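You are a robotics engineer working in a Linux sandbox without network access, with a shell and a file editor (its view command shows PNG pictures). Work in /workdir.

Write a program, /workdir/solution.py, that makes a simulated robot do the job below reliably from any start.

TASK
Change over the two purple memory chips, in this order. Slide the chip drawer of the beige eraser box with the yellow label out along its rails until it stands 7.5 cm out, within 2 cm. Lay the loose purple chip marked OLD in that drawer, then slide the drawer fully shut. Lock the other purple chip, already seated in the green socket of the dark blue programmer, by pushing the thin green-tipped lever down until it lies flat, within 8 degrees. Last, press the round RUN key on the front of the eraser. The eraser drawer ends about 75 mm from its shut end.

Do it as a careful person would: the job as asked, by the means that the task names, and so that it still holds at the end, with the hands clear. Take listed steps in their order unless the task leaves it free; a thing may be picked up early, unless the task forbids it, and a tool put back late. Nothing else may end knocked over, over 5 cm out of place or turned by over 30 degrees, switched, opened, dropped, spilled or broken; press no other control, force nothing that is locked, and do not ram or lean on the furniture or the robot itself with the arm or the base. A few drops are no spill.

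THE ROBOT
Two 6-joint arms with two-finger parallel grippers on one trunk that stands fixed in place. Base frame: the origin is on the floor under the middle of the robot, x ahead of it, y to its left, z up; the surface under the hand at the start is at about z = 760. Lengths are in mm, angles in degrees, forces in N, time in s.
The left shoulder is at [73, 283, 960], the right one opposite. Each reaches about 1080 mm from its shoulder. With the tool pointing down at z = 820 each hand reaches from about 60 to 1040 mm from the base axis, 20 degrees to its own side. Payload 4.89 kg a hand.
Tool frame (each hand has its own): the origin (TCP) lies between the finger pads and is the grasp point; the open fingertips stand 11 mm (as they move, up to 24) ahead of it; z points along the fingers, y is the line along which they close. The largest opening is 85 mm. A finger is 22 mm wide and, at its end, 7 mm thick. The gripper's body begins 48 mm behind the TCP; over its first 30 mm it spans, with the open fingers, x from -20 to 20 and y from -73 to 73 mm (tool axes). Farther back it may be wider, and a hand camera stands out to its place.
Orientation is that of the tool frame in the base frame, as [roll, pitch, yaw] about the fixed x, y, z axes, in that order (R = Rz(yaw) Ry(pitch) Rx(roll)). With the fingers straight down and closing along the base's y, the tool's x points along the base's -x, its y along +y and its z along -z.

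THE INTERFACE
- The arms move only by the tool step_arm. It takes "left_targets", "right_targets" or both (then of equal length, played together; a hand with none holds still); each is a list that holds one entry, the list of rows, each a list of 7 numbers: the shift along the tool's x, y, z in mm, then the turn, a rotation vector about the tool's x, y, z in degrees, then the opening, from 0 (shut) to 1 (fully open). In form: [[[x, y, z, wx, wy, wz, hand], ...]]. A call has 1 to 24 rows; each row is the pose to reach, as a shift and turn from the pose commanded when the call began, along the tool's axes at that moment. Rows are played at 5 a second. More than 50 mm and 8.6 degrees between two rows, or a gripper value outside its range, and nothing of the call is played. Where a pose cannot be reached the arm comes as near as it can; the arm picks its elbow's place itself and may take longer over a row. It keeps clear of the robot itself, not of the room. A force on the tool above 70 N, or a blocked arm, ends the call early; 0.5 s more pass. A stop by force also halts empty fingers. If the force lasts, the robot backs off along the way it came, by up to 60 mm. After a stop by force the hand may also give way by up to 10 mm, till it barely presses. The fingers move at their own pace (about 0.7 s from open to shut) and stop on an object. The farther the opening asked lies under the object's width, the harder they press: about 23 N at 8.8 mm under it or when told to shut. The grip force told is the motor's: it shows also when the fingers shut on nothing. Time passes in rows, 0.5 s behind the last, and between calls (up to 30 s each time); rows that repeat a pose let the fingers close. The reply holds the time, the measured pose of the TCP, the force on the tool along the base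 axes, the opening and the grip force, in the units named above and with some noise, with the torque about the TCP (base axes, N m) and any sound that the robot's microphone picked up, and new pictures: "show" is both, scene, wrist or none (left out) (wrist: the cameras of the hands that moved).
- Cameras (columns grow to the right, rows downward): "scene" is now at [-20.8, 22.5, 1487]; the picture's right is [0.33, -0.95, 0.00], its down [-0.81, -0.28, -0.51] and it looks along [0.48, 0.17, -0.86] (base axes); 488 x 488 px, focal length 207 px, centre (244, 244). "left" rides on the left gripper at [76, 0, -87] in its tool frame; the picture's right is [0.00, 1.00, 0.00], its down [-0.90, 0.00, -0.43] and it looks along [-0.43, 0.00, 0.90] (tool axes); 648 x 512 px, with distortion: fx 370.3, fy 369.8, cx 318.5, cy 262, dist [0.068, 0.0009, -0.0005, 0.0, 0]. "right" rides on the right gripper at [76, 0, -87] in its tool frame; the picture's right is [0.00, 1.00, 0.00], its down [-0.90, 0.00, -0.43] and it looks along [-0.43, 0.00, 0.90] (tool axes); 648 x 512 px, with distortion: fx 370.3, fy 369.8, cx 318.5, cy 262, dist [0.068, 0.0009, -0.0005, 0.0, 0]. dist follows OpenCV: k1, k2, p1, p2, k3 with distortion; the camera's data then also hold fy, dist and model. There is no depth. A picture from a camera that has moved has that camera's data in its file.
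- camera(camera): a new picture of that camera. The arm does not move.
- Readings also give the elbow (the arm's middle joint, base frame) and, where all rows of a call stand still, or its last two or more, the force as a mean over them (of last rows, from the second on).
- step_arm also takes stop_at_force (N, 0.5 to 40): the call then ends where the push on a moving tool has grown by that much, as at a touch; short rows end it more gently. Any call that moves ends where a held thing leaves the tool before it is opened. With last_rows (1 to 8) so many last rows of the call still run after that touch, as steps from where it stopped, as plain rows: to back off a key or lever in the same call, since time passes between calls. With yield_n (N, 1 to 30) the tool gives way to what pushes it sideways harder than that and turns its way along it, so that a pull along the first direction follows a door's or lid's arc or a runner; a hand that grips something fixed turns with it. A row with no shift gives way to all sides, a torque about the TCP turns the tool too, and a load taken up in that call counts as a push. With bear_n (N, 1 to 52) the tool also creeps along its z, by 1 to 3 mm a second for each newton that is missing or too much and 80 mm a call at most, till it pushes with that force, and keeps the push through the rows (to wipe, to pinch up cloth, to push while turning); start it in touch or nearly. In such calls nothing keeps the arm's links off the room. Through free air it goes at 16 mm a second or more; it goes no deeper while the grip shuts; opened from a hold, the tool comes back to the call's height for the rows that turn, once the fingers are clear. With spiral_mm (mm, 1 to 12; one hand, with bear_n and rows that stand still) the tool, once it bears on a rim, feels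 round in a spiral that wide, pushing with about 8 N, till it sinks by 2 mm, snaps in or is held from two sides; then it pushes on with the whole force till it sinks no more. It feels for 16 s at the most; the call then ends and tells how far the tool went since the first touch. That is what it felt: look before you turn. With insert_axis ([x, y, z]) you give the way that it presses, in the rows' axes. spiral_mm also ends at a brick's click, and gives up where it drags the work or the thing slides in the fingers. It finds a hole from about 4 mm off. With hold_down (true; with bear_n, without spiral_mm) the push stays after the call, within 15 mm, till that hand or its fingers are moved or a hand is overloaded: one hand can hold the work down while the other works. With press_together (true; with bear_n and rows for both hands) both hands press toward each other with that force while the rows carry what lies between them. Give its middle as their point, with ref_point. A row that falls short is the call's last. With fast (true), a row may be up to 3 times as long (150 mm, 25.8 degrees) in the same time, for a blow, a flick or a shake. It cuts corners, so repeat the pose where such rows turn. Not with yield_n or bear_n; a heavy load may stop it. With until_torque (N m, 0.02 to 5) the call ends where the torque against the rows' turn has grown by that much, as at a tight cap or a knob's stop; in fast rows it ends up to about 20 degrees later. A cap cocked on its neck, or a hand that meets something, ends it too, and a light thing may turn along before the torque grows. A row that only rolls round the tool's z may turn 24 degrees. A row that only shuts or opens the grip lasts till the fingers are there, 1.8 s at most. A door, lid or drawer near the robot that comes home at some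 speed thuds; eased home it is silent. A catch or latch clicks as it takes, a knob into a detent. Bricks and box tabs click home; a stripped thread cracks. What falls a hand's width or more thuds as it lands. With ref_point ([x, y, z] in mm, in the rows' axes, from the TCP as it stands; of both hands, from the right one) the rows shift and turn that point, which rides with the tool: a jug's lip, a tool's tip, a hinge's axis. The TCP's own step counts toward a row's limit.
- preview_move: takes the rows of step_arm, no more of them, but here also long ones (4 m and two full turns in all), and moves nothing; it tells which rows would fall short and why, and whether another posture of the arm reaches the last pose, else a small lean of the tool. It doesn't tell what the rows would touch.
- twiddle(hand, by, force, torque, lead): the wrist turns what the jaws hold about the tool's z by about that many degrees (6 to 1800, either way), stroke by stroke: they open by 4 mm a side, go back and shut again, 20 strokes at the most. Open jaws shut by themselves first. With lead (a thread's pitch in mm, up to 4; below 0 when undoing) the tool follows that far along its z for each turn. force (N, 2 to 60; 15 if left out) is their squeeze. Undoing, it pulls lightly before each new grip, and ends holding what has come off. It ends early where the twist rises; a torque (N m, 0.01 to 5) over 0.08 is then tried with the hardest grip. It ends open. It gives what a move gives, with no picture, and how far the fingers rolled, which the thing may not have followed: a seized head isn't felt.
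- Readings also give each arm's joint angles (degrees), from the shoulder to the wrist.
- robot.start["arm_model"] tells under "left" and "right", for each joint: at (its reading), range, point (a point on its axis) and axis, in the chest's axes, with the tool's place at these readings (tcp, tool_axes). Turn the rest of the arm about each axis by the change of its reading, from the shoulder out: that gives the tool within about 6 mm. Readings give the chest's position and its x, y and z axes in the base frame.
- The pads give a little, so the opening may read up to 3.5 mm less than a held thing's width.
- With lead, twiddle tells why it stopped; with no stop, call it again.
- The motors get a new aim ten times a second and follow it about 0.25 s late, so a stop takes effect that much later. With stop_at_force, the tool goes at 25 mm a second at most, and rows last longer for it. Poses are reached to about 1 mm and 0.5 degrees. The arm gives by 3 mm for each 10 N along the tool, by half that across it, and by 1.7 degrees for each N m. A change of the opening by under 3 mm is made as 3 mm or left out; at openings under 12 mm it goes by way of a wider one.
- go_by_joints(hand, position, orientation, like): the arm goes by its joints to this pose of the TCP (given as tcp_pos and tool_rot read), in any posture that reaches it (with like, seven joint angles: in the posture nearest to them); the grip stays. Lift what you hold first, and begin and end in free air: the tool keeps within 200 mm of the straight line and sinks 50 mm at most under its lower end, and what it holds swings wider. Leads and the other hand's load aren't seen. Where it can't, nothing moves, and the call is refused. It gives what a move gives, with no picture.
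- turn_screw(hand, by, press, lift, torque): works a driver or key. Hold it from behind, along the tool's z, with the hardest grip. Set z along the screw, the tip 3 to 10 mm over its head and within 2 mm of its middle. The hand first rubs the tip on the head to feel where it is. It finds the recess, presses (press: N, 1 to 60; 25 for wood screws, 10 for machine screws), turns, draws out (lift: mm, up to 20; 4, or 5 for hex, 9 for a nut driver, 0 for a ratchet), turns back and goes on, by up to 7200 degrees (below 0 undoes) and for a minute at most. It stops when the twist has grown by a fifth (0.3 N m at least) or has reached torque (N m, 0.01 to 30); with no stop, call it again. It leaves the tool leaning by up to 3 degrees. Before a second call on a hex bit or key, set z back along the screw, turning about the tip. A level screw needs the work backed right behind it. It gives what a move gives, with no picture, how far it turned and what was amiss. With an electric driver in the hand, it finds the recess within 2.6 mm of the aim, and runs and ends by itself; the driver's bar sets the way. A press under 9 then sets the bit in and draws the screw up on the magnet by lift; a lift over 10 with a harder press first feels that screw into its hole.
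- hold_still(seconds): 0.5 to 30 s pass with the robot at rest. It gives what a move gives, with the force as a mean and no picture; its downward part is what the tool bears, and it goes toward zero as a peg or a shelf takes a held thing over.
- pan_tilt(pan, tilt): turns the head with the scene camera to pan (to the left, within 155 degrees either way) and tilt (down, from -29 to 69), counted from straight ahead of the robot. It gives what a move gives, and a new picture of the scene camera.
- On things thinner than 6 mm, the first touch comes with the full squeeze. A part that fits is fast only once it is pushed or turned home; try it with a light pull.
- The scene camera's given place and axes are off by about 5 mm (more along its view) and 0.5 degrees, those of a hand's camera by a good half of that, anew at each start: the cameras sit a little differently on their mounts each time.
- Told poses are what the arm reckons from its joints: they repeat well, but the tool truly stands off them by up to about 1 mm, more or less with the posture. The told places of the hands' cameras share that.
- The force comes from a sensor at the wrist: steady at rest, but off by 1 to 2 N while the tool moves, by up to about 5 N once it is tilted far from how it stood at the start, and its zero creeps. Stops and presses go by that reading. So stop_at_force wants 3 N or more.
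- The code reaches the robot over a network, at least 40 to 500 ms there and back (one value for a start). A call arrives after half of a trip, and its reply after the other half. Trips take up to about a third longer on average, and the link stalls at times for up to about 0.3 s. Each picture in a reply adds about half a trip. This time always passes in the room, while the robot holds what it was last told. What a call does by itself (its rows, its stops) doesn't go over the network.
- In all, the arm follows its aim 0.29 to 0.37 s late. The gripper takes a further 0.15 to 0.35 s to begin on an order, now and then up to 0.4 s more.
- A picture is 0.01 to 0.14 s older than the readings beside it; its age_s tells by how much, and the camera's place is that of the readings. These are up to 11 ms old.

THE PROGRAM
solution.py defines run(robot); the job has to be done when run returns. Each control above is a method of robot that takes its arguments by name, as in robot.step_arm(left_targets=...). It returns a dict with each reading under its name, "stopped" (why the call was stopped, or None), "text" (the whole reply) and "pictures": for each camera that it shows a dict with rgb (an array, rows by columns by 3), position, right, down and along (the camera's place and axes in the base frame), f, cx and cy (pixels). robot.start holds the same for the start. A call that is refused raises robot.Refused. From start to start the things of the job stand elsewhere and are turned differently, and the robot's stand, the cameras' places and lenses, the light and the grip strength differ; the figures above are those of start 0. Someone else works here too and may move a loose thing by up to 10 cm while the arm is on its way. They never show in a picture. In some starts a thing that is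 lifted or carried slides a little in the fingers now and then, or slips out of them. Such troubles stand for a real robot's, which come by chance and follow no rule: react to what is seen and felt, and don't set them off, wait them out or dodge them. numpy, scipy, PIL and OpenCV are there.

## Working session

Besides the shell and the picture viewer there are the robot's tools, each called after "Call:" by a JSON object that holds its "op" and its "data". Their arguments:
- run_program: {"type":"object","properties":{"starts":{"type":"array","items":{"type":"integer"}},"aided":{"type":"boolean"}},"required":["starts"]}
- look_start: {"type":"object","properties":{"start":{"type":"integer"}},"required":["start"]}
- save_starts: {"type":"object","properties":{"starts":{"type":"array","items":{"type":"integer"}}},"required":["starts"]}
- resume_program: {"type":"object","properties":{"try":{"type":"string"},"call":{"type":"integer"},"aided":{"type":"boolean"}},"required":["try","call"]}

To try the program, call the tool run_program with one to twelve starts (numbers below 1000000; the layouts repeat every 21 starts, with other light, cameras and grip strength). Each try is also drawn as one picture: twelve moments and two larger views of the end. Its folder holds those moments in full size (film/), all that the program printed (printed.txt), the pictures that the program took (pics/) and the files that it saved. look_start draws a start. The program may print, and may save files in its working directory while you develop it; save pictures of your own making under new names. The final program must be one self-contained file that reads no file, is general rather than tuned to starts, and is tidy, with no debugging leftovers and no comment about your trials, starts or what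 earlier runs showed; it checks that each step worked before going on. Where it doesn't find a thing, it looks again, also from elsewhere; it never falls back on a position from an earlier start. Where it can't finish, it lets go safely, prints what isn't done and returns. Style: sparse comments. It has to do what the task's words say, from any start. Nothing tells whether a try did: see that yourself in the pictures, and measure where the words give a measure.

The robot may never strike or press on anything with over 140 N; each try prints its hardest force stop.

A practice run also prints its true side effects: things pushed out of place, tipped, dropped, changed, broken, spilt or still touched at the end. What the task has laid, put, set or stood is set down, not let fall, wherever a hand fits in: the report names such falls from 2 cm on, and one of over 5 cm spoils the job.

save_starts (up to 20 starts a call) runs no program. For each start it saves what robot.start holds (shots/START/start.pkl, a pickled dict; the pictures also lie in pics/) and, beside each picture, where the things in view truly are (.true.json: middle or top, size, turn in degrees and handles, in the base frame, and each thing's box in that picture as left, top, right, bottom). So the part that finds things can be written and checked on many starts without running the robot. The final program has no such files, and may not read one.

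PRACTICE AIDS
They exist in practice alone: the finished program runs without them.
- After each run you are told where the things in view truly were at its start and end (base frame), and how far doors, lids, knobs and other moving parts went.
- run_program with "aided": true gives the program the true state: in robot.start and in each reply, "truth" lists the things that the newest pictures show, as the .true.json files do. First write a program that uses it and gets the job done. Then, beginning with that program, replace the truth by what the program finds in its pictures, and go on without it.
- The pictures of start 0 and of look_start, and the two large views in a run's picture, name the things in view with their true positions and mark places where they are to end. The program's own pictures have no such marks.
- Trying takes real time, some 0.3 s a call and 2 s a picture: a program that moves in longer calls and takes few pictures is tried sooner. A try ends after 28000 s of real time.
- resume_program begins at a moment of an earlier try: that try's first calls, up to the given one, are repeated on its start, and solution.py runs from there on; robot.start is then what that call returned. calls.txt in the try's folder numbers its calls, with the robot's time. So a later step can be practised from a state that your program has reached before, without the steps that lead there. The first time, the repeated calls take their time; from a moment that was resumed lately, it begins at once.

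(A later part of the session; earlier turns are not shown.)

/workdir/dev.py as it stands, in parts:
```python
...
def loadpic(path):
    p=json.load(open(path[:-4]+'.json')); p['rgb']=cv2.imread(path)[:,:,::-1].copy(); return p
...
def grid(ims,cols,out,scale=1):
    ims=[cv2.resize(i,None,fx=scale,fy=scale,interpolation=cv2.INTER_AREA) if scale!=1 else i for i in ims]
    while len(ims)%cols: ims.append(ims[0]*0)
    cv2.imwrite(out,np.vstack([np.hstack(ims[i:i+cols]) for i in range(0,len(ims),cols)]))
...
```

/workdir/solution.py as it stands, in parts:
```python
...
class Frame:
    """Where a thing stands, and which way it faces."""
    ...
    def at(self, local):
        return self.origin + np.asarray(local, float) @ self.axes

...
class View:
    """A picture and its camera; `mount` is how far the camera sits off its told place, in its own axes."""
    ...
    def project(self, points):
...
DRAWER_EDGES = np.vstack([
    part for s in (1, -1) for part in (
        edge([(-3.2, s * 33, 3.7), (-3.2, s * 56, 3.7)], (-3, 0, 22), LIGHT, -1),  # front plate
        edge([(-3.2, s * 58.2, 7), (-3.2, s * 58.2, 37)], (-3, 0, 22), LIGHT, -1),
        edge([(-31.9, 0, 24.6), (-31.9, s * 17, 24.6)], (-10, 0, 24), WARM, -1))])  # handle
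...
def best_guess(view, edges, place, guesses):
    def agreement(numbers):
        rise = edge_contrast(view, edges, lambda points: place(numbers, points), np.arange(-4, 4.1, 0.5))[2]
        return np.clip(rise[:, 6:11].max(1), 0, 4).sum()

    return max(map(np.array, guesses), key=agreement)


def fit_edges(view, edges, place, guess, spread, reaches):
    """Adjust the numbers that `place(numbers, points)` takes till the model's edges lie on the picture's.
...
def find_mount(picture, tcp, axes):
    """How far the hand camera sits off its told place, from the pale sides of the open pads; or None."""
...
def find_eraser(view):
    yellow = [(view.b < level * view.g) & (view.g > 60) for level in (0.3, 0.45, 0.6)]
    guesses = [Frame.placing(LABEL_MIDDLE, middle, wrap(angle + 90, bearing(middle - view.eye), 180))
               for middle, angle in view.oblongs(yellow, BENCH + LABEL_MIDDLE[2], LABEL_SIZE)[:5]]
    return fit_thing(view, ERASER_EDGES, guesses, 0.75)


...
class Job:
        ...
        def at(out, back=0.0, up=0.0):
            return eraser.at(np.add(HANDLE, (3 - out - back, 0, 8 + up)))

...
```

View /workdir/v/s.png

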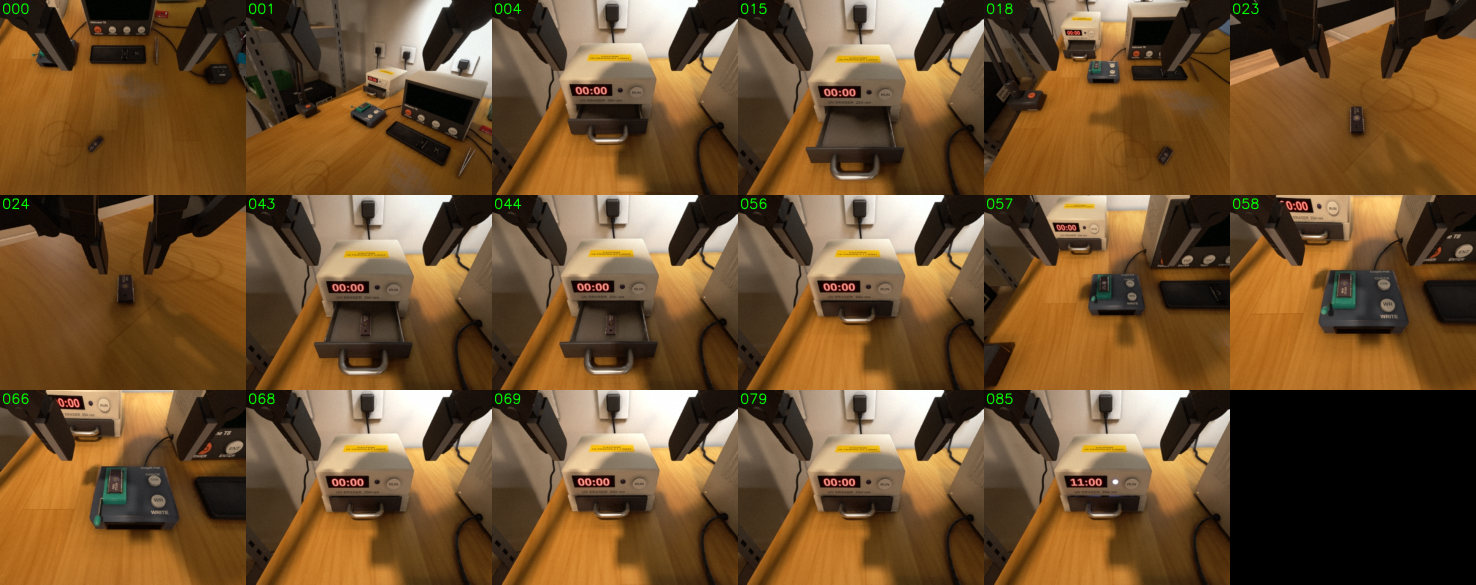

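```bash
cd /workdir; wc -l solution.py; sed -n 1,420p solution.py
```

```text
734 solution.py
"""Change over the memory chips with the right arm and its hand camera. Lengths in mm, angles in degrees."""
import itertools

import cv2
import numpy as np
from scipy.ndimage import gaussian_filter1d, map_coordinates
from scipy.optimize import least_squares
from scipy.spatial.transform import Rotation

UP = np.array([0.0, 0.0, 1.0])
BENCH = 760.0
LIGHT, WARM, GREEN, PURPLE = range(4)

# Eraser frame: on the bench under the middle of its front, x into the box. Drawer parts are given shut.
LABEL_MIDDLE = (73.2, -0.5, 86.0)
LABEL_SIZE = (79.2, 30.8)
RUN_KEY = (-5.0, -42.0, 64.0)
PILOT_LAMP = (-1.4, -18.2, 65.7)
HANDLE = (-29.0, 0.0, 24.0)
HANDLE_WIDTH = 58.0
TRAY_MIDDLE = (39.0, 0.0, 10.5)
TRAY_REACH = (40, 52)
DRAWER_GOAL = 75.0
DRAWER_SHUT = 1.5

# Programmer frame: on the bench under its middle, x from the lever toward the far end of the socket.
SOCKET_MIDDLE = (0.0, 22.0, 34.0)
SOCKET_SIZE = (56.0, 27.0)
LEVER_PIVOT = (-22.0, 38.0, 34.0)
LEVER_LENGTH = 27.0
LEVER_FLAT = 88.0
KNOB_RADIUS = 4.0
PROGRAMMER_STANDS = [((-20, 10, 105), 0, 15), ((-35, 0, 110), 20, 15), ((-45, 20, 125), 0, 20)]  # TCP, yaw, tilt

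CHIP_LENGTH, CHIP_WIDTH, CHIP_HEIGHT = 36.0, 16.0, 7.0

# Stands of the hand in the eraser frame: (TCP, yaw, tilt).
HUB = ((-250, -80, 170), 0, 15)
ERASER_STANDS = [((-66, -10, 150), 0, 27), ((-90, -25, 140), 8, 27), ((-110, -10, 165), 0, 30)]
SURVEY_STANDS = [((-440, -110, 248), 0, 17), ((-330, -50, 200), 15, 15), ((-330, -210, 220), 0, 15),
                 ((-480, -150, 248), 0, 0), ((-410, -280, 248), 0, 10), ((-250, -60, 170), 0, 20)]
WORK_AREA, WORK_REACH = (-310, -160, 0), (280, 290)
MID_BENCH, LANE_MOUTH = (-300, -80, 0), (-220, -5, 0)  # the way round the programmer to the drawer

FULL_OPENING = 85.0
FINGER_HALF_WIDTH = 11.0
CHIP_TILT = 20.0  # the lean keeps the wrist within reach and away from the eraser
FRONT_TILT = 30.0
CARRY_HEIGHT = 45.0


class Setback(Exception):
    """A step did not go as planned."""


# ---------------------------------------------------------------- geometry

def heading(yaw):
    return np.array([np.cos(np.radians(yaw)), np.sin(np.radians(yaw)), 0.0])


def bearing(vector):
    return np.degrees(np.arctan2(vector[1], vector[0]))


def wrap(angle, about=0.0, period=360.0):
    return about + (angle - about + period / 2) % period - period / 2


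def patch(xs, ys, z):
    """Points 1 mm apart that fill a level oblong."""
    x, y = np.meshgrid(np.arange(xs[0], xs[1] + 0.5), np.arange(ys[0], ys[1] + 0.5), indexing="ij")
    return np.c_[x.ravel(), y.ravel(), np.full(x.size, z)]


class Frame:
    """Where a thing stands, and which way it faces."""

    def __init__(self, x, y, z, yaw):
        self.origin = np.array([x, y, z], float)
        self.yaw = float(yaw)
        self.axes = np.array([heading(yaw), heading(yaw + 90), UP])

    @classmethod
    def placing(cls, local, point, yaw):
        return cls(*(point - cls(0, 0, 0, yaw).at(local)), yaw)

    def at(self, local):
        return self.origin + np.asarray(local, float) @ self.axes

    def local(self, point):
        return (np.asarray(point, float) - self.origin) @ self.axes.T

    def shifted(self, local):
        return Frame(*self.at(local), self.yaw)

    def stand(self, local, yaw, tilt):
        return self.at(local), self.yaw + yaw, tilt


# ---------------------------------------------------------------- seeing

class View:
    """A picture and its camera; `mount` is how far the camera sits off its told place, in its own axes."""

    def __init__(self, picture, mount):
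        self.axes = np.array([picture[k] for k in ("right", "down", "along")], float)
        self.eye = picture["position"] + mount @ self.axes
        self.focal = np.array([picture["f"], picture.get("fy", picture["f"])])
        self.centre = np.array([picture["cx"], picture["cy"]])
        self.dist = np.array(picture.get("dist", np.zeros(5)), float)
        rgb = cv2.GaussianBlur(picture["rgb"].astype(np.float32), (0, 0), 0.9)
        r, g, b = self.r, self.g, self.b = cv2.split(rgb + 2)
        purple = np.where(r > g, 100 * np.log(r * b / g ** 2), 0).clip(-55, 40)  # wood under -25, grey near 0
        self.channels = np.array([g, r - b, g - r, purple])

    def project(self, points):
        seen = (np.asarray(points, float) - self.eye) @ self.axes.T
        x, y = np.moveaxis(seen[..., :2] / np.maximum(seen[..., 2:], 1.0), -1, 0).clip(-1.5, 1.5)
        k1, k2, p1, p2, k3 = self.dist
        r2 = x * x + y * y
        radial = 1 + r2 * (k1 + r2 * (k2 + r2 * k3))
        bent = [x * radial + 2 * p1 * x * y + p2 * (r2 + 2 * x * x),
                y * radial + 2 * p2 * x * y + p1 * (r2 + 2 * y * y)]
        return np.stack(bent, -1) * self.focal + self.centre

    def on_level(self, pixels, z):
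        flat = ((np.asarray(pixels, float) - self.centre) / self.focal).reshape(-1, 1, 2)
        flat = cv2.undistortPoints(flat, np.eye(3), self.dist).reshape(-1, 2)
        rays = np.c_[flat, np.ones(len(flat))] @ self.axes
        return self.eye + rays * ((z - self.eye[2]) / np.minimum(rays[:, 2:], -1e-3))

    def sample(self, image, points):
        """The image's values where these points show; 0 outside the picture."""
        return map_coordinates(image.astype(np.float32), self.project(points).T[::-1], order=1)

    def greener_than(self, level):
        return ((self.g > level * self.r) & (self.g > 30)).astype(np.uint8)

    def oblongs(self, masks, z, size):
        """Patches that look like an oblong of this size at height z, best first: (middle, bearing)."""
        found = []
        for pixels in itertools.chain(*map(outlines, masks)):
            points = self.on_level(pixels, z)[:, :2].astype(np.float32)
            middle, (length, width), angle = cv2.minAreaRect(points)
            if length < width:
                length, width, angle = width, length, angle + 90
            if width > 1:
                misfit = np.abs(np.log(np.array([length, width]) / size)).max()
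                fill = cv2.contourArea(cv2.convexHull(points)) / (length * width)
                if misfit < 0.45 and fill > 0.7:
                    found.append((misfit - fill, np.array([*middle, z]), angle))
        return [entry[1:] for entry in sorted(found, key=lambda entry: entry[0])]


def outlines(mask):
    """Outlines of the mask's patches that lie wholly inside the picture."""
    contours, tree = cv2.findContours(mask.astype(np.uint8), cv2.RETR_CCOMP, cv2.CHAIN_APPROX_NONE)
    for i, contour in enumerate(contours):
        pixels = contour[:, 0]
        whole = pixels.min() > 0 and (pixels.max(0) < np.array(mask.shape[::-1]) - 1).all()
        if whole and tree[0, i, 3] < 0 and len(pixels) > 16:
            yield pixels


def edge(corners, inside, channel, sign, spacing=2.0):
    """Samples along a line of corners, across which the channel rises (sign 1) or falls (-1) toward `inside`."""
    rows = []
    corners = np.array(corners, float)
    for a, b in zip(corners, corners[1:]):
        length = np.linalg.norm(b - a)
        count = max(1, round(length / spacing))
        for k in range(count):
            point = a + (b - a) * (k + 0.5) / count
            rows.append([*point, *(point + (b - a) / length), *inside, channel, sign])
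    return np.array(rows)


def oblong(middle, a, b, channel, sign):
    return edge(middle + np.array([(1, 1), (1, -1), (-1, -1), (-1, 1), (1, 1)]) @ [a, b], middle, channel, sign)


def disc(middle, a, b, channel, sign):
    turns = np.linspace(0, 2 * np.pi, 17)
    return edge(middle + np.c_[np.cos(turns), np.sin(turns)] @ [a, b], middle, channel, sign)


PAD_EDGES = np.vstack([
    part for s in (1, -1) for part in (
        edge([(11, s * 44.0, -24), (11, s * 44.0, 7)], (11, s * 47, -8), LIGHT, 1),
        edge([(11, s * 49.1, -24), (11, s * 49.1, -2)], (11, s * 47, -8), LIGHT, 1),
        edge([(11, s * 44.7, -25.9), (11, s * 48.8, -25.9)], (11, s * 47, -8), LIGHT, 1, spacing=0.4),
        edge([(11, s * 44.0, 8.0), (11, s * 49.0, 8.0)], (11, s * 47, -8), WARM, -1, spacing=0.5),
        edge([(9, s * 41.1, 8.0), (-9, s * 41.1, 8.0)], (0, s * 41.1, -8), WARM, -1))])

ERASER_EDGES = np.vstack([
    oblong(LABEL_MIDDLE, (0, LABEL_SIZE[0] / 2, 0), (LABEL_SIZE[1] / 2, 0, 0), WARM, 1),
    oblong((-1.0, 24.7, 65.6), (0, 30.8, 0), (0, 0, 10.9), LIGHT, -1),  # display
    disc(PILOT_LAMP, (0, 4.0, 0), (0, 0, 4.0), LIGHT, -1),
    edge([(0.7, -46, 36.9), (0.7, 46, 36.9)], (0, 0, 60), LIGHT, 1)])  # top of the drawer's slot

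DRAWER_EDGES = np.vstack([
    part for s in (1, -1) for part in (
        edge([(-3.2, s * 33, 3.7), (-3.2, s * 56, 3.7)], (-3, 0, 22), LIGHT, -1),  # front plate
        edge([(-3.2, s * 58.2, 7), (-3.2, s * 58.2, 37)], (-3, 0, 22), LIGHT, -1),
        edge([(-31.9, 0, 24.6), (-31.9, s * 17, 24.6)], (-10, 0, 24), WARM, -1))])  # handle

PROGRAMMER_EDGES = np.vstack([
    disc((-22.0, -28.3, 30.6), (8.2, 0, 0), (0, 8.2, 0), LIGHT, 1),  # keys
    disc((9.9, -28.3, 30.6), (8.2, 0, 0), (0, 8.2, 0), LIGHT, 1),
    edge([(-26, 34.7, 37.4), (27.8, 34.7, 37.4), (27.8, 8.5, 37.4), (-26, 8.5, 37.4)], SOCKET_MIDDLE, GREEN, 1),
    edge([(-25.3, 10, 27.3), (-25.3, 34, 27.3)], SOCKET_MIDDLE, GREEN, 1),
    edge([(41.0, -42, 27), (41.0, 5, 27)], (0, 0, 27), WARM, -1),  # case
    edge([(-43.1, -42, 0), (-43.1, 30, 0)], (0, 0, 27), WARM, -1)])

CHIP_EDGES = oblong((0, 0, 4.5), (CHIP_LENGTH / 2 + 1, 0, 0), (0, CHIP_WIDTH / 2, 0), PURPLE, 1)


def edge_contrast(view, edges, place, offsets):
    """Per sample: its pixel, its inward normal, and the expected contrast at these offsets along that normal."""
    pixels = place(edges[:, :3])
    normals = (place(edges[:, 3:6]) - pixels)[:, ::-1] * (1, -1)
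    normals /= np.linalg.norm(normals, axis=1, keepdims=True) + 1e-9
    normals *= np.sign(np.sum(normals * (place(edges[:, 6:9]) - pixels), 1, keepdims=True))
    line = pixels[:, None] + offsets[:, None] * normals[:, None]
    channel = np.broadcast_to(edges[:, 9:10], line.shape[:2])
    profile = map_coordinates(view.channels, [channel, line[..., 1], line[..., 0]], order=1, mode="nearest")
    rise = gaussian_filter1d(profile, 2.5, axis=1, order=1, mode="nearest") / (offsets[1] - offsets[0])
    return pixels, normals, rise * edges[:, 10:]


def best_guess(view, edges, place, guesses):
    def agreement(numbers):
        rise = edge_contrast(view, edges, lambda points: place(numbers, points), np.arange(-4, 4.1, 0.5))[2]
        return np.clip(rise[:, 6:11].max(1), 0, 4).sum()

    return max(map(np.array, guesses), key=agreement)


def fit_edges(view, edges, place, guess, spread, reaches):
    """Adjust the numbers that `place(numbers, points)` takes till the model's edges lie on the picture's.

    Gives the numbers and the share of the edges that were found there.
    """
    numbers = guess = np.array(guess, float)
    for reach in reaches:
        offsets = np.arange(-reach, reach + 0.1, 0.25)
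        pixels, normals, rise = edge_contrast(view, edges, lambda points: place(numbers, points), offsets)
        best = (rise * (1 - 0.4 * np.abs(offsets) / reach) if reach > 3 else rise).argmax(1)
        strong = (rise[np.arange(len(best)), best] > 1.0) & (np.abs(offsets[best]) < reach)
        targets = pixels + normals * offsets[best, None]

        def misses(trial):
            gaps = np.sum((place(trial, edges[:, :3]) - targets) * normals, 1)
            return np.r_[gaps[strong], 0.5 * (trial - guess) / spread]

        numbers = least_squares(misses, numbers, loss="cauchy", f_scale=max(0.6, reach / 5)).x
    return numbers, np.sum(np.abs(misses(numbers)[:strong.sum()]) < 1.2) / len(edges)


def fit_thing(view, edges, guesses, least_share, height_spread=3.0):
    """The frame that fits a thing's edges best from these guesses, or None."""
    def place(numbers, points):
        return view.project(Frame(*numbers).at(points))

    fits = [fit_edges(view, edges, place, [*guess.origin, guess.yaw], [10, 10, height_spread, 10], (10, 6, 3, 2))
            for guess in guesses]
    numbers, share = max(fits, key=lambda fit: fit[1], default=(None, 0.0))
    return Frame(*numbers) if share >= least_share else None


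def find_mount(picture, tcp, axes):
    """How far the hand camera sits off its told place, from the pale sides of the open pads; or None."""
    view = View(picture, np.zeros(3))

    def place(mount, points):
        return view.project(tcp + points @ axes.T - mount @ view.axes)

    shifts = itertools.product(range(-9, 10), range(-9, 10), range(-12, 13, 2))
    mount, share = fit_edges(view, PAD_EDGES, place, best_guess(view, PAD_EDGES, place, shifts), 3.0, (5, 3, 2))
    return mount if share > 0.65 else None


def find_eraser(view):
    yellow = [(view.b < level * view.g) & (view.g > 60) for level in (0.3, 0.45, 0.6)]
    guesses = [Frame.placing(LABEL_MIDDLE, middle, wrap(angle + 90, bearing(middle - view.eye), 180))
               for middle, angle in view.oblongs(yellow, BENCH + LABEL_MIDDLE[2], LABEL_SIZE)[:5]]
    return fit_thing(view, ERASER_EDGES, guesses, 0.75)


def find_drawer(view, eraser):
    """How far the drawer stands out, or None."""
    def place(out, points):
        return view.project(eraser.at(points - [out[0], 0, 0]))

    guess = best_guess(view, DRAWER_EDGES, place, np.arange(-2.0, 95)[:, None])
    (out,), share = fit_edges(view, DRAWER_EDGES, place, guess, 5.0, (3, 2))
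    return out if share > 0.5 else None


def is_running(view, eraser):
    """Whether the pilot lamp is lighter than the panel above and below it."""
    lamp, *panel = view.sample(view.b, eraser.at(PILOT_LAMP + np.outer([0, 9, -9], UP)))
    return lamp > np.mean(panel)


def find_programmer(view):
    green = [cv2.morphologyEx(view.greener_than(level), cv2.MORPH_CLOSE, np.ones((3, 3))) for level in (1.3, 1.6)]
    sockets = view.oblongs(green, BENCH + SOCKET_MIDDLE[2], SOCKET_SIZE)
    guesses = [Frame.placing(SOCKET_MIDDLE, middle, wrap(angle + turn))
               for middle, angle in sockets[:3] for turn in (0, 180)]
    return fit_thing(view, PROGRAMMER_EDGES, guesses, 0.75)


def knob_at(programmer, angle):
    """The middle of the lever's knob, with the lever this far from upright."""
    turn = np.radians(angle)
    return programmer.at(LEVER_PIVOT + LEVER_LENGTH * np.array([-np.sin(turn), 0, np.cos(turn)]))


def find_lever(view, programmer):
    """The lever's angle from upright, or None."""
    angles = np.arange(-5, 100, 0.5)
    arc = view.project([knob_at(programmer, angle) for angle in angles])
    radius = KNOB_RADIUS * view.focal[0] / np.linalg.norm(programmer.at(LEVER_PIVOT) - view.eye)
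    found = []
    for level in (1.15, 1.4, 1.7):
        for pixels in outlines(view.greener_than(level)):
            middle, size = cv2.minEnclosingCircle(pixels)
            gaps = np.linalg.norm(arc - middle, axis=1)
            if 0.6 * radius < size < 2.2 * radius and gaps.min() < 0.7 * radius:
                found.append(angles[gaps.argmin()])
    return float(np.median(found)) if found else None


def averager(xs, ys, angle):
    """A filter that takes the mean over this oblong, turned by the angle."""
    x, y, _ = Frame(0, 0, 0, angle).local(patch((-27, 27), (-27, 27), 0)).T
    inside = ((xs[0] <= x) & (x <= xs[1]) & (ys[0] <= y) & (y <= ys[1])).reshape(55, 55)
    return inside.astype(np.float32) / inside.sum()


def find_chip(view, surface, reach, contrast):
    """The frame (x along its length) of a purple chip within reach of the surface's origin, or None.

    It has to stand out on all four sides, which the chip in the socket and the black chips in their tray do not.
    """
    spots = surface.at(patch((-reach[0], reach[0]), (-reach[1], reach[1]), 4.5))
    tint = view.sample(view.channels[PURPLE], spots).reshape(2 * reach[0] + 1, -1)
    parts = [((-16, 16), (-5, 5)), ((-14, 14), (10.5, 14)), ((-14, 14), (-14, -10.5)),
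             ((21.5, 25), (-5, 5)), ((-25, -21.5), (-5, 5))]
    found = []
    for angle in range(0, 180, 10):
        top, *sides = (cv2.filter2D(tint, -1, averager(xs, ys, angle), borderType=cv2.BORDER_CONSTANT)
                       for xs, ys in parts)
        scores = top - np.max(sides, 0) + 2 * np.minimum(top - 15, 0)
        found.append((scores.max(), scores.argmax(), angle))
    score, spot, angle = max(found)
    if score < contrast:
        return None
    guess = Frame(*spots[spot, :2], surface.origin[2], surface.yaw + angle)
    return fit_thing(view, CHIP_EDGES, [guess], 0.4, height_spread=0.01)


def plan_grasp(view, chip, ahead, failed):
    """The hand's yaw and the chip's span between the fingers, such that fingers and hand stay over bare wood."""
    rows, columns = np.indices(view.g.shape)
    behind_fingers = ((np.abs(columns - view.centre[0]) > 0.3 * view.focal[0])
                      & (rows - view.centre[1] > 0.1 * view.focal[1]))
    clutter = (view.channels[PURPLE] > -15) & ~behind_fingers

    def cost(grasp):
        yaw, span = grasp
        hand = Frame(*chip.origin, yaw)
        finger = patch((-10, 16), (span / 2 + 5, span / 2 + 17), 3)
        under_fingers = max(view.sample(clutter, hand.at(finger * (1, side, 1))).mean() for side in (1, -1))
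        under_hand = view.sample(clutter, hand.at(patch((-90, -20), (-70, 70), 0))).mean()
        repeats = sum(abs(wrap(yaw - other)) < 20 for other in failed)
        return (6 * under_fingers + 3 * under_hand + 0.6 * (span > CHIP_WIDTH) + ((yaw - ahead - 50) / 130) ** 2
                + 0.5 * repeats)

    grasps = [(wrap(chip.yaw + 90 * k, ahead + 40), CHIP_LENGTH if k % 2 else CHIP_WIDTH) for k in range(4)]
    return min((grasp for grasp in grasps if -60 < grasp[0] - ahead < 145), key=cost)


# ---------------------------------------------------------------- moving

def tool_axes(yaw, tilt):
    """Fingers down, closing across the heading, their tips leaning ahead by the tilt."""
    return Rotation.from_euler("ZY", [yaw, -tilt], degrees=True).as_matrix() @ np.diag([-1.0, 1.0, -1.0])


def finger_reach(opening):
    """How far the fingertips stand ahead of the TCP."""
    return np.interp(opening, [0, 16, 30, 44, 58, 85], [24.0, 24.2, 23.5, 21.8, 19.0, 11.0])


def tip_stand(point, yaw, tilt, corner=0.0, opening=0.0):
    """The stand that puts the fingertips at a point: their middle, or their near (1) or far (-1) corner."""
    return point - tool_axes(yaw, tilt) @ [corner * FINGER_HALF_WIDTH, 0, finger_reach(opening)], yaw, tilt


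def chip_stand(point, yaw, height, opening):
    """The stand with the fingers astride a chip's place and their lowest corner this high over it."""
    return tip_stand(point - 4 * heading(yaw) + height * UP, yaw, CHIP_TILT, corner=1, opening=opening)


class Arm:
    def __init__(self, robot):
        self.robot = robot
        self.opening = FULL_OPENING
        self.mounts = []
        self.heard = ""
        self.take(robot.start)
        self.calibrate()

    def take(self, reading):
        self.reading = reading
        self.tcp = np.array(reading["right_tcp_pos"], float)
        self.axes = Rotation.from_euler("xyz", reading["right_tool_rot"], degrees=True).as_matrix()
```

```bash
cd /workdir; sed -n 420,900p solution.py
```

```text
        self.axes = Rotation.from_euler("xyz", reading["right_tool_rot"], degrees=True).as_matrix()
        self.yaw = wrap(bearing(self.axes[:, 1]) - 90, 40)
        self.tilt = np.degrees(np.arcsin(self.axes[:, 2] @ heading(self.yaw)))
        self.width = reading["right_width"]

    def calibrate(self):
        picture = self.reading["pictures"].get("right")
        if picture and self.width > FULL_OPENING - 1 and len(self.mounts) < 5:
            mount = find_mount(picture, self.tcp, self.axes)
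            if mount is not None:
                self.mounts.append(mount)

    def move(self, tcp, yaw=None, tilt=None, opening=None, stride=35.0, rest=0, touch=None, show="none"):
        """Go straight there, `stride` mm a row. With `touch` (N), tells whether a touch ended the move."""
        start = np.r_[self.tcp, self.yaw, self.tilt]
        goal = np.r_[tcp, self.yaw if yaw is None else yaw, self.tilt if tilt is None else tilt]
        if opening is not None:
            self.opening = float(np.clip(opening, 0, FULL_OPENING))
        count = max(1, np.linalg.norm((goal - start)[:3]) / stride, np.abs(goal - start)[3:].sum() / 6)
        path = [*np.linspace(start, goal, int(np.ceil(count)) + 1)[1:], *[goal] * rest]
        options = {"stop_at_force": touch} if touch else {}
        self.heard = ""
        while path:
            part, path = path[:24], path[24:]
            self.take(self.robot.step_arm(right_targets=[[self.row(stand) for stand in part]],
                                          show="none" if path else show, **options))
            self.heard += str(self.reading.get("heard", ""))
            if self.reading["stopped"]:
                if touch and "as much as was asked" in self.reading["stopped"]:
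                    return True
                raise Setback(self.reading["stopped"])
        if np.linalg.norm(self.tcp - goal[:3]) > 8 or abs(self.yaw - goal[3]) > 5:
            raise Setback("the hand fell short of its place")
        return False

    def row(self, stand):
        turn = Rotation.from_matrix(self.axes.T @ tool_axes(*stand[3:])).as_rotvec(degrees=True)
        return np.r_[(stand[:3] - self.tcp) @ self.axes, turn, self.opening / FULL_OPENING].tolist()

    def shift(self, offset, **options):
        return self.move(self.tcp + offset, **options)

    def grip(self, opening):
        self.move(self.tcp, opening=opening, rest=5)

    def look(self, stand, opening=FULL_OPENING, **options):
        if self.move(*stand, opening=opening, rest=3, show="wrist", **options):
            raise Setback("the hand touched something on its way")
        self.calibrate()
        return View(self.reading["pictures"]["right"], np.median(self.mounts or [np.zeros(3)], 0))


# ---------------------------------------------------------------- the job

class Job:
    def __init__(self, robot):
        self.arm = Arm(robot)
        self.eraser = None
        self.drawer_out = None
        self.chip_span = None  # while the chip is in the fingers
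        self.attempts = []  # (place, yaw) of grasps that gave no hold

    def persist(self, step, tries):
        for _ in range(tries):
            try:
                return step()
            except Setback as setback:
                print(f"setback: {setback}")
                self.withdraw()
        raise Setback("no tries left")

    def withdraw(self):
        """Let go of whatever is held, setting the chip down first, and take the hand clear."""
        arm = self.arm
        if self.chip_span:
            arm.grip(0)
            if self.holds_chip():
                arm.shift((BENCH - arm.tcp[2]) * UP, stride=2, touch=3)
            self.chip_span = None
        if arm.tcp[2] < BENCH + 110:
            arm.grip(arm.width + 14)
            arm.shift(-40 * arm.axes[:, 2], stride=15)
            arm.shift(max(0, BENCH + 120 - arm.tcp[2]) * UP)
        if self.eraser:
            arm.move(*self.eraser.stand(*HUB), opening=FULL_OPENING)

    # -- the eraser

    def locate_eraser(self):
        here = np.r_[self.arm.tcp[:2], BENCH + 300]
        for place, yaw in itertools.product([here, here - (90, 0, 40), here - (140, -70, 60)], (40, 15, 65, -15)):
            self.eraser = find_eraser(self.arm.look((place, yaw, 35)))
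            if self.eraser:
                self.arm.move(*self.eraser.stand(*HUB))
                return
        raise Setback("the eraser is not in sight")

    def inspect_eraser(self, stands=ERASER_STANDS):
        """Measure the eraser and its drawer from close by; gives the view."""
        for stand in [*stands, HUB, *stands]:
            view = self.arm.look(self.eraser.stand(*stand))
            eraser = find_eraser(view)
            if eraser:
                moved = np.linalg.norm(eraser.origin - self.eraser.origin)
                self.eraser, self.drawer_out = eraser, find_drawer(view, eraser)
                if stand is not HUB and moved < 25 and self.drawer_out is not None:
                    return view
        raise Setback("the eraser's drawer is not in sight")

    def slide_drawer(self, goal):
        """Take the handle by its sides and lead it along the rails, easing it over the last bit."""
        arm, eraser = self.arm, self.eraser

        def at(out, back=0.0, up=0.0):
            return eraser.at(np.add(HANDLE, (3 - out - back, 0, 8 + up)))

        arm.move(at(self.drawer_out, 16, 38), eraser.yaw, FRONT_TILT, opening=HANDLE_WIDTH + 18, rest=2)
        if arm.move(at(self.drawer_out), stride=5, rest=1, touch=6):
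            raise Setback("the fingers met something at the handle")
        arm.grip(HANDLE_WIDTH - 13)
        if abs(arm.width - HANDLE_WIDTH) > 5:
            raise Setback("the handle is not between the fingers")
        for out, stride in ((goal + np.clip(self.drawer_out - goal, -8, 8), 5), (goal, 1)):
            if arm.move(at(out), stride=stride, rest=2, touch=20):
                raise Setback("the drawer sticks")
        arm.grip(HANDLE_WIDTH + 18)
        arm.move(at(goal, 16, 38), stride=15)
        self.inspect_eraser()

    def open_drawer(self):
        self.inspect_eraser()
        if abs(self.drawer_out - DRAWER_GOAL) > 5:
            self.slide_drawer(DRAWER_GOAL)
        if abs(self.drawer_out - DRAWER_GOAL) > 5:
            raise Setback(f"the drawer stands {self.drawer_out:.0f} mm out")

    def shut_drawer(self):
        self.inspect_eraser()
        self.slide_drawer(-1.5)
        if self.drawer_out > DRAWER_SHUT:
            raise Setback(f"the drawer still stands {self.drawer_out:.0f} mm out")

    def press_run(self):
        arm = self.arm
        self.inspect_eraser()
        if self.drawer_out > DRAWER_SHUT:
            self.shut_drawer()

        def on_key(depth, up=0.0):
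            return tip_stand(self.eraser.at(np.add(RUN_KEY, (depth, 0, up))), self.eraser.yaw, FRONT_TILT, corner=-1)

        arm.move(*on_key(-35, 25), opening=0, rest=4)
        if arm.move(*on_key(-6), stride=5, rest=2, touch=6):
            raise Setback("the fingers met something before the RUN key")
        for depth in (3.5, 5.5, 7.5):
            if arm.move(*on_key(depth), stride=1, rest=1, touch=8) or "click" in arm.heard:
                break
        arm.move(*on_key(-35), stride=10)
        if not is_running(self.inspect_eraser(), self.eraser):
            raise Setback("the eraser's pilot lamp is still dark")

    # -- the loose chip

    def attempts_near(self, chip):
        return [yaw for place, yaw in self.attempts if np.linalg.norm(place - chip.origin) < 15]

    def survey(self):
        """Search the bench for the loose chip, for a faint one on the second round: (its frame, the view)."""
        self.arm.move(*self.eraser.stand(*HUB))
        area = Frame(*self.eraser.at(WORK_AREA)[:2], BENCH, self.eraser.yaw)
        for contrast, stand in itertools.product((42, 27), SURVEY_STANDS):
            view = self.arm.look(self.eraser.stand(*stand))
            chip = find_chip(view, area, WORK_REACH, contrast)
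            if chip and len(self.attempts_near(chip)) < 3:
                return chip, view
        self.attempts.clear()
        raise Setback("the loose chip is not in sight")

    def close_in(self, chip, yaw, span):
        """Come down over the chip, looking on the way, as it may be moved meanwhile: (its frame, the hand's yaw)."""
        arm = self.arm
        arm.move(*chip_stand(self.eraser.at(MID_BENCH), yaw, 110, span), opening=span + 30)
        arm.move(*chip_stand(chip.origin, yaw, 95, span))
        for height, room in ((65, 30), (22, 16), (22, 16), (22, 16)):
            view = arm.look(chip_stand(chip.origin, yaw, height, span), span + room, stride=5, touch=6)
            aim, chip = chip, find_chip(view, chip, (45, 45), 25)
            miss = np.linalg.norm(chip.origin - aim.origin) if chip else np.inf
            if miss > 15:
                break
            turn = wrap(chip.yaw - yaw + (90 if span > CHIP_WIDTH else 0), period=180)
            yaw += turn
            if height < 30 and miss < 4 and abs(turn) < 6:
                return chip, yaw
        raise Setback("the chip is not where it was seen")

    def pick_chip(self):
        arm = self.arm
        chip, view = self.survey()
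        yaw, span = plan_grasp(view, chip, self.eraser.yaw, self.attempts_near(chip))
        self.attempts.append((chip.origin, yaw))
        chip, yaw = self.close_in(chip, yaw, span)
        opening = span + 14
        if arm.move(*chip_stand(chip.origin, yaw, 4, opening), opening=opening, stride=3, rest=1, touch=4):
            raise Setback("the fingers came down on something")
        arm.shift(-10 * UP, stride=1, touch=3)
        arm.shift((1 + finger_reach(span) - finger_reach(opening)) * UP)  # the tips advance as they shut
        arm.grip(0)
        if not 4 < arm.width < span + 5:
            raise Setback("the chip is not between the fingers")
        self.chip_span = span
        self.attempts.clear()

    def holds_chip(self):
        return self.arm.width > 4

    def check_hold(self):
        if not self.holds_chip():
            raise Setback("the chip has left the fingers")

    def tray(self):
        return self.eraser.shifted(np.subtract(TRAY_MIDDLE, (self.drawer_out, 0, 0)))

    def carry_chip(self):
        """Bring the chip round the programmer and lower it till it stands on the drawer's floor."""
        arm, eraser, span, floor = self.arm, self.eraser, self.chip_span, self.tray().origin
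        way = [(eraser.at(LANE_MOUTH), eraser.yaw), (floor, eraser.yaw)]
        if eraser.local(arm.tcp)[1] < LANE_MOUTH[1] - 35:
            way.insert(0, (eraser.at(MID_BENCH), arm.yaw))
        arm.shift(CARRY_HEIGHT * UP, stride=15)
        for point, yaw in way:
            self.check_hold()
            arm.move(*chip_stand(point, yaw, CARRY_HEIGHT, span), stride=25)
        self.check_hold()
        if not (arm.move(*chip_stand(floor, eraser.yaw, 9, span), stride=4, rest=1, touch=4)
                or arm.shift(-15 * UP, stride=1, touch=3)):
            raise Setback("the drawer's floor was not felt")
        if arm.tcp[2] > chip_stand(floor, eraser.yaw, 15, span)[0][2]:
            raise Setback("the chip met something above the drawer's floor")
        arm.grip(span + 14)
        self.chip_span = None
        arm.shift(60 * UP, stride=15)

    def lay_chip(self):
        self.pick_chip()
        try:
            self.carry_chip()
        except Setback as setback:
            print(f"setback: {setback}")
            self.withdraw()
        for stands in (ERASER_STANDS, ERASER_STANDS[1:]):
            if find_chip(self.inspect_eraser(stands), self.tray(), TRAY_REACH, 13):
                return
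        self.open_drawer()
        raise Setback("the chip is not in the drawer")

    # -- the programmer

    def locate_programmer(self):
        for stand in [HUB, *SURVEY_STANDS]:
            programmer = find_programmer(self.arm.look(self.eraser.stand(*stand)))
            if programmer:
                return programmer
        raise Setback("the programmer is not in sight")

    def inspect_programmer(self, programmer):
        """Measure the programmer and its lever from close by: (its frame, the lever's angle)."""
        for local, turn, tilt in PROGRAMMER_STANDS:
            view = self.arm.look((programmer.at(local), wrap(programmer.yaw, self.eraser.yaw, 180) + turn, tilt))
            seen = find_programmer(view)
            if seen:
                programmer, angle = seen, find_lever(view, seen)
                if angle is not None:
                    return programmer, angle
        raise Setback("the lever is not in sight")

    def lock_lever(self):
        """Push the knob down along its arc with the shut fingertips."""
        arm = self.arm
        programmer, angle = self.inspect_programmer(self.locate_programmer())
        yaw = wrap(programmer.yaw, self.eraser.yaw, 180)

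        def on_knob(lever, gap):
            return tip_stand(knob_at(programmer, lever) - 2 * programmer.axes[0] + (KNOB_RADIUS + gap) * UP, yaw, 0)

        arm.move(*on_knob(angle, 35), opening=0, rest=4)
        if arm.move(*on_knob(angle, 5), stride=5, rest=1, touch=6):
            raise Setback("the fingers met something over the lever")
        for lever, gap, stride in ((max(angle, 70), 0, 2), (LEVER_FLAT, -3.5, 1)):
            if arm.move(*on_knob(lever, gap), stride=stride, rest=2, touch=3.5):
                break
        arm.shift(40 * UP, stride=15)
        _, angle = self.inspect_programmer(programmer)
        if angle < LEVER_FLAT - 3:
            raise Setback(f"the lever stands {LEVER_FLAT - angle:.0f} degrees short of flat")


def run(robot):
    job = Job(robot)
    steps = [("find the eraser", job.locate_eraser, 1),
             ("slide the drawer out", job.open_drawer, 4),
             ("lay the OLD chip in the drawer", job.lay_chip, 9),
             ("shut the drawer", job.shut_drawer, 4),
             ("lock the socket lever", job.lock_lever, 4),
             ("press RUN", job.press_run, 2)]
    try:
        while steps:
            job.persist(*steps[0][1:])
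            steps.pop(0)
        print("all steps done")
    except (Setback, robot.Refused) as trouble:
        print(f"{trouble}; not done: {', '.join(name for name, _, _ in steps)}")
    try:
        job.withdraw()
    except (Setback, robot.Refused) as trouble:
        print(f"the hand may not be clear: {trouble}")
```

```bash
cd /workdir; cat marg.py; cat pv.py; cat dev.py; ls runs
```

```text
import sys,glob,numpy as np,cv2
from dev import loadpic
import solution as V
log=[]
fe=V.fit_edges
def spy(view,edges,*a):
    r=fe(view,edges,*a); log.append((id(edges),r[1])); return r
V.fit_edges=spy
def best(E): 
    s=[x[1] for x in log if x[0]==id(E)]; log.clear(); return round(float(max(s,default=0)),2)
def pose(p):
    C=np.array([p['right'],p['down'],p['along']]); T=np.array([[0,1,0],[-.9035,0,-.4285],[-.4285,0,.9035]]); R=C.T@T
    return np.array(p['position'])-R@[76,0,-87],R
for d in sorted(sum([glob.glob(a) for a in sys.argv[1:]],[])):
    P=[loadpic(f) for f in sorted(glob.glob(d+'/pics/*right.png'))]
    ms=[];sh=[]
    for p in P[:3]:
        m=V.find_mount(p,*pose(p)); sh.append(best(V.PAD_EDGES))
        if m is not None: ms.append(m)
    m=np.median(ms,0); o=dict(pad=sh,spread=np.ptp(ms,0).max().round(1).item(),er=[],dr=[],out=[],pr=[],lev=[],lamp=[],tray=[])
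    v=V.View(P[1],m); V.find_eraser(v); o['far']=best(V.ERASER_EDGES)
    for p in P[2:]:
        v=V.View(p,m); t,R=pose(p); tilt=np.degrees(np.arccos(-R[2,2]))
        if abs(tilt-27)<1.5:
            e=V.find_eraser(v); o['er'].append(best(V.ERASER_EDGES))
            if e:
                x=V.find_drawer(v,e); o['dr'].append(best(V.DRAWER_EDGES)); o['out'].append(x and round(float(x),1))
                l,*q=v.sample(v.b,e.at(V.PILOT_LAMP+np.outer([0,9,-9],V.UP))); o['lamp'].append(round(float(l/np.mean(q)),1))
                if x and x>50:
                    tr=e.shifted(np.subtract(V.TRAY_MIDDLE,(x,0,0))); o['tray'].append(max([c for c in (-99,5,9,13,17,21,25) if c==-99 or V.find_chip(v,tr,V.TRAY_REACH,c)])); log.clear()
        if abs(tilt-15)<1.2 and t[2]<935:
            g=V.find_programmer(v); o['pr'].append(best(V.PROGRAMMER_EDGES))
            if g and t[2]<900: o['lev'].append(V.find_lever(v,g))
    print(d[9:],'bright',int(P[2]['rgb'].mean()),'pad',min(o['pad']),o['spread'],'far',o['far'],'er',min(o['er']),'dr',min(o['dr']),o['out'],'tray',o['tray'],'pr',o['pr'],o['lev'],'lamp',max(o['lamp'][:-1]),o['lamp'][-1])
import sys,glob,cv2
from dev import grid
d=glob.glob(f'runs/*_start{sys.argv[1]}'); d=sorted(d)[-1]
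fs=sorted(glob.glob(d+'/pics/*right.png')); a,b=(int(sys.argv[2]),int(sys.argv[3])) if len(sys.argv)>3 else (0,99)
sc=float(sys.argv[4]) if len(sys.argv)>4 else .4
ims=[]
for f in fs[a:b]:
    im=cv2.imread(f)[::-1,::-1].copy(); cv2.putText(im,f.split('/')[-1][:3],(5,35),0,1.2,(0,255,0),2); ims.append(im)
grid(ims,min(len(ims),int(1560/(648*sc))),'v/s.png',sc); print(d,len(fs))
import pickle,json,glob,cv2,numpy as np
from scipy.spatial.transform import Rotation as Rot
def start(i): return pickle.load(open(f'shots/{i}/start.pkl','rb'))
def truth(i):
    T={}
    for f in glob.glob(f'shots/{i}/pics/*.true.json'):
        for t in json.load(open(f))['things']: T[t['name']]=t
    return T
def off(i): return np.array(truth(i)['eraser drawer']['handles'][0])-[752,130,784]
def KD(p): return np.array([[p['f'],0,p['cx']],[0,p.get('fy',p['f']),p['cy']],[0,0,1.]]), np.array(p.get('dist',[0,0,0,0,0]),float)
def Rc(p): return np.array([p['right'],p['down'],p['along']],float)
def ray(p,u,v):
    K,D=KD(p); x=cv2.undistortPoints(np.array([[[u,v]]],float),K,D)[0,0]
    d=Rc(p).T@np.array([x[0],x[1],1]); return d/np.linalg.norm(d)
def hit(p,u,v,p0,n=(0,0,1)):
    d=ray(p,u,v); o=np.array(p['position'],float); n=np.array(n,float)
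    if np.isscalar(p0): p0=n*p0
    return o+d*((np.array(p0)-o)@n)/(d@n)
def proj(p,X):
    K,D=KD(p); Xc=(np.atleast_2d(X)-np.array(p['position']))@Rc(p).T
    return cv2.projectPoints(Xc.reshape(-1,1,3).astype(float),np.zeros(3),np.zeros(3),K,D)[0].reshape(-1,2)
def loadpic(path):
    p=json.load(open(path[:-4]+'.json')); p['rgb']=cv2.imread(path)[:,:,::-1].copy(); return p
def tri(obs):
    A=np.zeros((3,3));b=np.zeros(3)
    for p,u,v in obs:
        d=ray(p,u,v);M=np.eye(3)-np.outer(d,d);A+=M;b+=M@np.array(p['position'])
    return np.linalg.solve(A,b)
def recs(pat='runs/006_*'):
    for d in sorted(glob.glob(pat)):
        r,o=pickle.load(open(d+'/rec.pkl','rb')); yield d,r,o
def grid(ims,cols,out,scale=1):
    ims=[cv2.resize(i,None,fx=scale,fy=scale,interpolation=cv2.INTER_AREA) if scale!=1 else i for i in ims]
    while len(ims)%cols: ims.append(ims[0]*0)
    cv2.imwrite(out,np.vstack([np.hstack(ims[i:i+cols]) for i in range(0,len(ims),cols)]))
def up(p): return p['rgb'][::-1,::-1,::-1].copy()
def rect(p,o,a,b,ra,rb,s=6,g=.6,step=10):
    A,B=np.meshgrid(np.arange(ra[0],ra[1],np.sign(ra[1]-ra[0])/s),np.arange(rb[0],rb[1],np.sign(rb[1]-rb[0])/s))
    W=np.array(o)+A[...,None]*np.array(a)+B[...,None]*np.array(b)
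    m=proj(p,W.reshape(-1,3)).reshape(*A.shape,2).astype(np.float32)
    im=cv2.remap(p['rgb'][:,:,::-1].copy(),m,None,cv2.INTER_CUBIC)
    im=(255*(im/255.)**g).astype(np.uint8)
    for t in range(min(ra),max(ra)+1):
        if t%step==0: x=int(abs(t-ra[0])*s); cv2.putText(im,str(t),(x-10,12),0,.4,(0,255,0),1)
    for t in range(min(rb),max(rb)+1):
        if t%step==0:
            y=int(abs(t-rb[0])*s); cv2.putText(im,str(t),(0,y+4),0,.4,(0,255,0),1)
            for u in range(min(ra),max(ra)+1):
                if u%step==0: cv2.circle(im,(int(abs(u-ra[0])*s),y),1,(0,255,0),-1)
    return im
def fix(p,x):
    q=dict(p); R=Rc(p); q['position']=np.array(p['position'])+R.T@x[:3]
    R2=Rot.from_rotvec(x[3:6],degrees=True).as_matrix().T@R
    q['right'],q['down'],q['along']=R2; return q
003_start0
004_start17
005_start17
006_start1
006_start10
006_start15
006_start20
006_start26
006_start3
006_start34
006_start8
007_start45
007_start59
008_start63
008_start65
008_start67
008_start69
008_start72
008_start73
008_start78
008_start79
```

```bash
cd /workdir; cat > dr.py <<'EOF'
import sys,glob,numpy as np,cv2,pickle,os
from dev import loadpic
import solution as V
def pose(p):
    C=np.array([p['right'],p['down'],p['along']]); T=np.array([[0,1,0],[-.9035,0,-.4285],[-.4285,0,.9035]]); R=C.T@T
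    return np.array(p['position'])-R@[76,0,-87],R
def cases(pats):
    out=[]
    for d in sorted(sum([glob.glob(a) for a in pats],[])):
        fs=sorted(glob.glob(d+'/pics/*right.png'))
        P=[loadpic(f) for f in fs]
        ms=[m for m in (V.find_mount(p,*pose(p)) for p in P[:3]) if m is not None]
        m=np.median(ms,0)
        for f,p in list(zip(fs,P))[2:]:
            t,R=pose(p); tilt=np.degrees(np.arccos(-R[2,2]))
            if abs(tilt-27)<1.5:
                e=V.find_eraser(V.View(p,m))
                if e: out.append((f,m,[*e.origin,e.yaw]))
    return out
if __name__=='__main__':
    C=cases(sys.argv[1:]); pickle.dump(C,open('drcases.pkl','wb')); print(len(C))
EOF
python dr.py 'runs/007*' 'runs/008*'
cat > dr2.py <<'EOF'
import pickle,numpy as np,cv2
from dev import loadpic,grid
import solution as V
C=pickle.load(open('drcases.pkl','rb'))
ims=[]
for f,m,e in C:
    if 'start67' not in f: continue
    p=loadpic(f); v=V.View(p,m); er=V.Frame(*e)
    def place(out, points): return v.project(er.at(points - [out[0], 0, 0]))
    g=V.best_guess(v,V.DRAWER_EDGES,place,np.arange(-2.0,95)[:,None])
    (o,),sh=V.fit_edges(v,V.DRAWER_EDGES,place,g,5.0,(3,2))
    print(f,g,o,sh)
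    im=cv2.resize(p['rgb'][:,:,::-1],None,fx=3,fy=3,interpolation=cv2.INTER_CUBIC)
    im=(255*(im/255.)**.6).astype(np.uint8)
    q=(place([o],V.DRAWER_EDGES[:,:3])+.5)*3-.5
    for a in q: cv2.circle(im,tuple(np.round(a).astype(int)),2,(0,0,255),-1)
    c=q.mean(0).astype(int)
    im=cv2.getRectSubPix(im,(760,500),(float(c[0]),float(c[1])))[::-1,::-1].copy()
    cv2.putText(im,f'{f[-13:-10]} {o:.1f} {sh:.2f}',(5,30),0,1,(0,255,0),2)
    ims.append(im)
grid([ims[0],ims[1],ims[3],ims[4],ims[5],ims[-1]],2,'v/s.png')
EOF
python dr2.py
```

```text
72
runs/008_start67/pics/004_right.png [33.] 34.039605682167796 0.7
runs/008_start67/pics/015_right.png [72.] 70.99184040935026 0.8857142857142857
runs/008_start67/pics/043_right.png [72.] 71.08480497599272 0.9142857142857143
runs/008_start67/pics/044_right.png [72.] 71.03201187803269 0.8857142857142857
runs/008_start67/pics/056_right.png [-1.] 0.4249583828911685 0.8285714285714286
runs/008_start67/pics/068_right.png [5.] 6.431899850287919 0.6285714285714286
runs/008_start67/pics/069_right.png [-1.] -0.7274136647805388 1.0
runs/008_start67/pics/079_right.png [-1.] 0.38093227385639244 0.8285714285714286
runs/008_start67/pics/085_right.png [-1.] 0.3234514980058007 0.8285714285714286
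```

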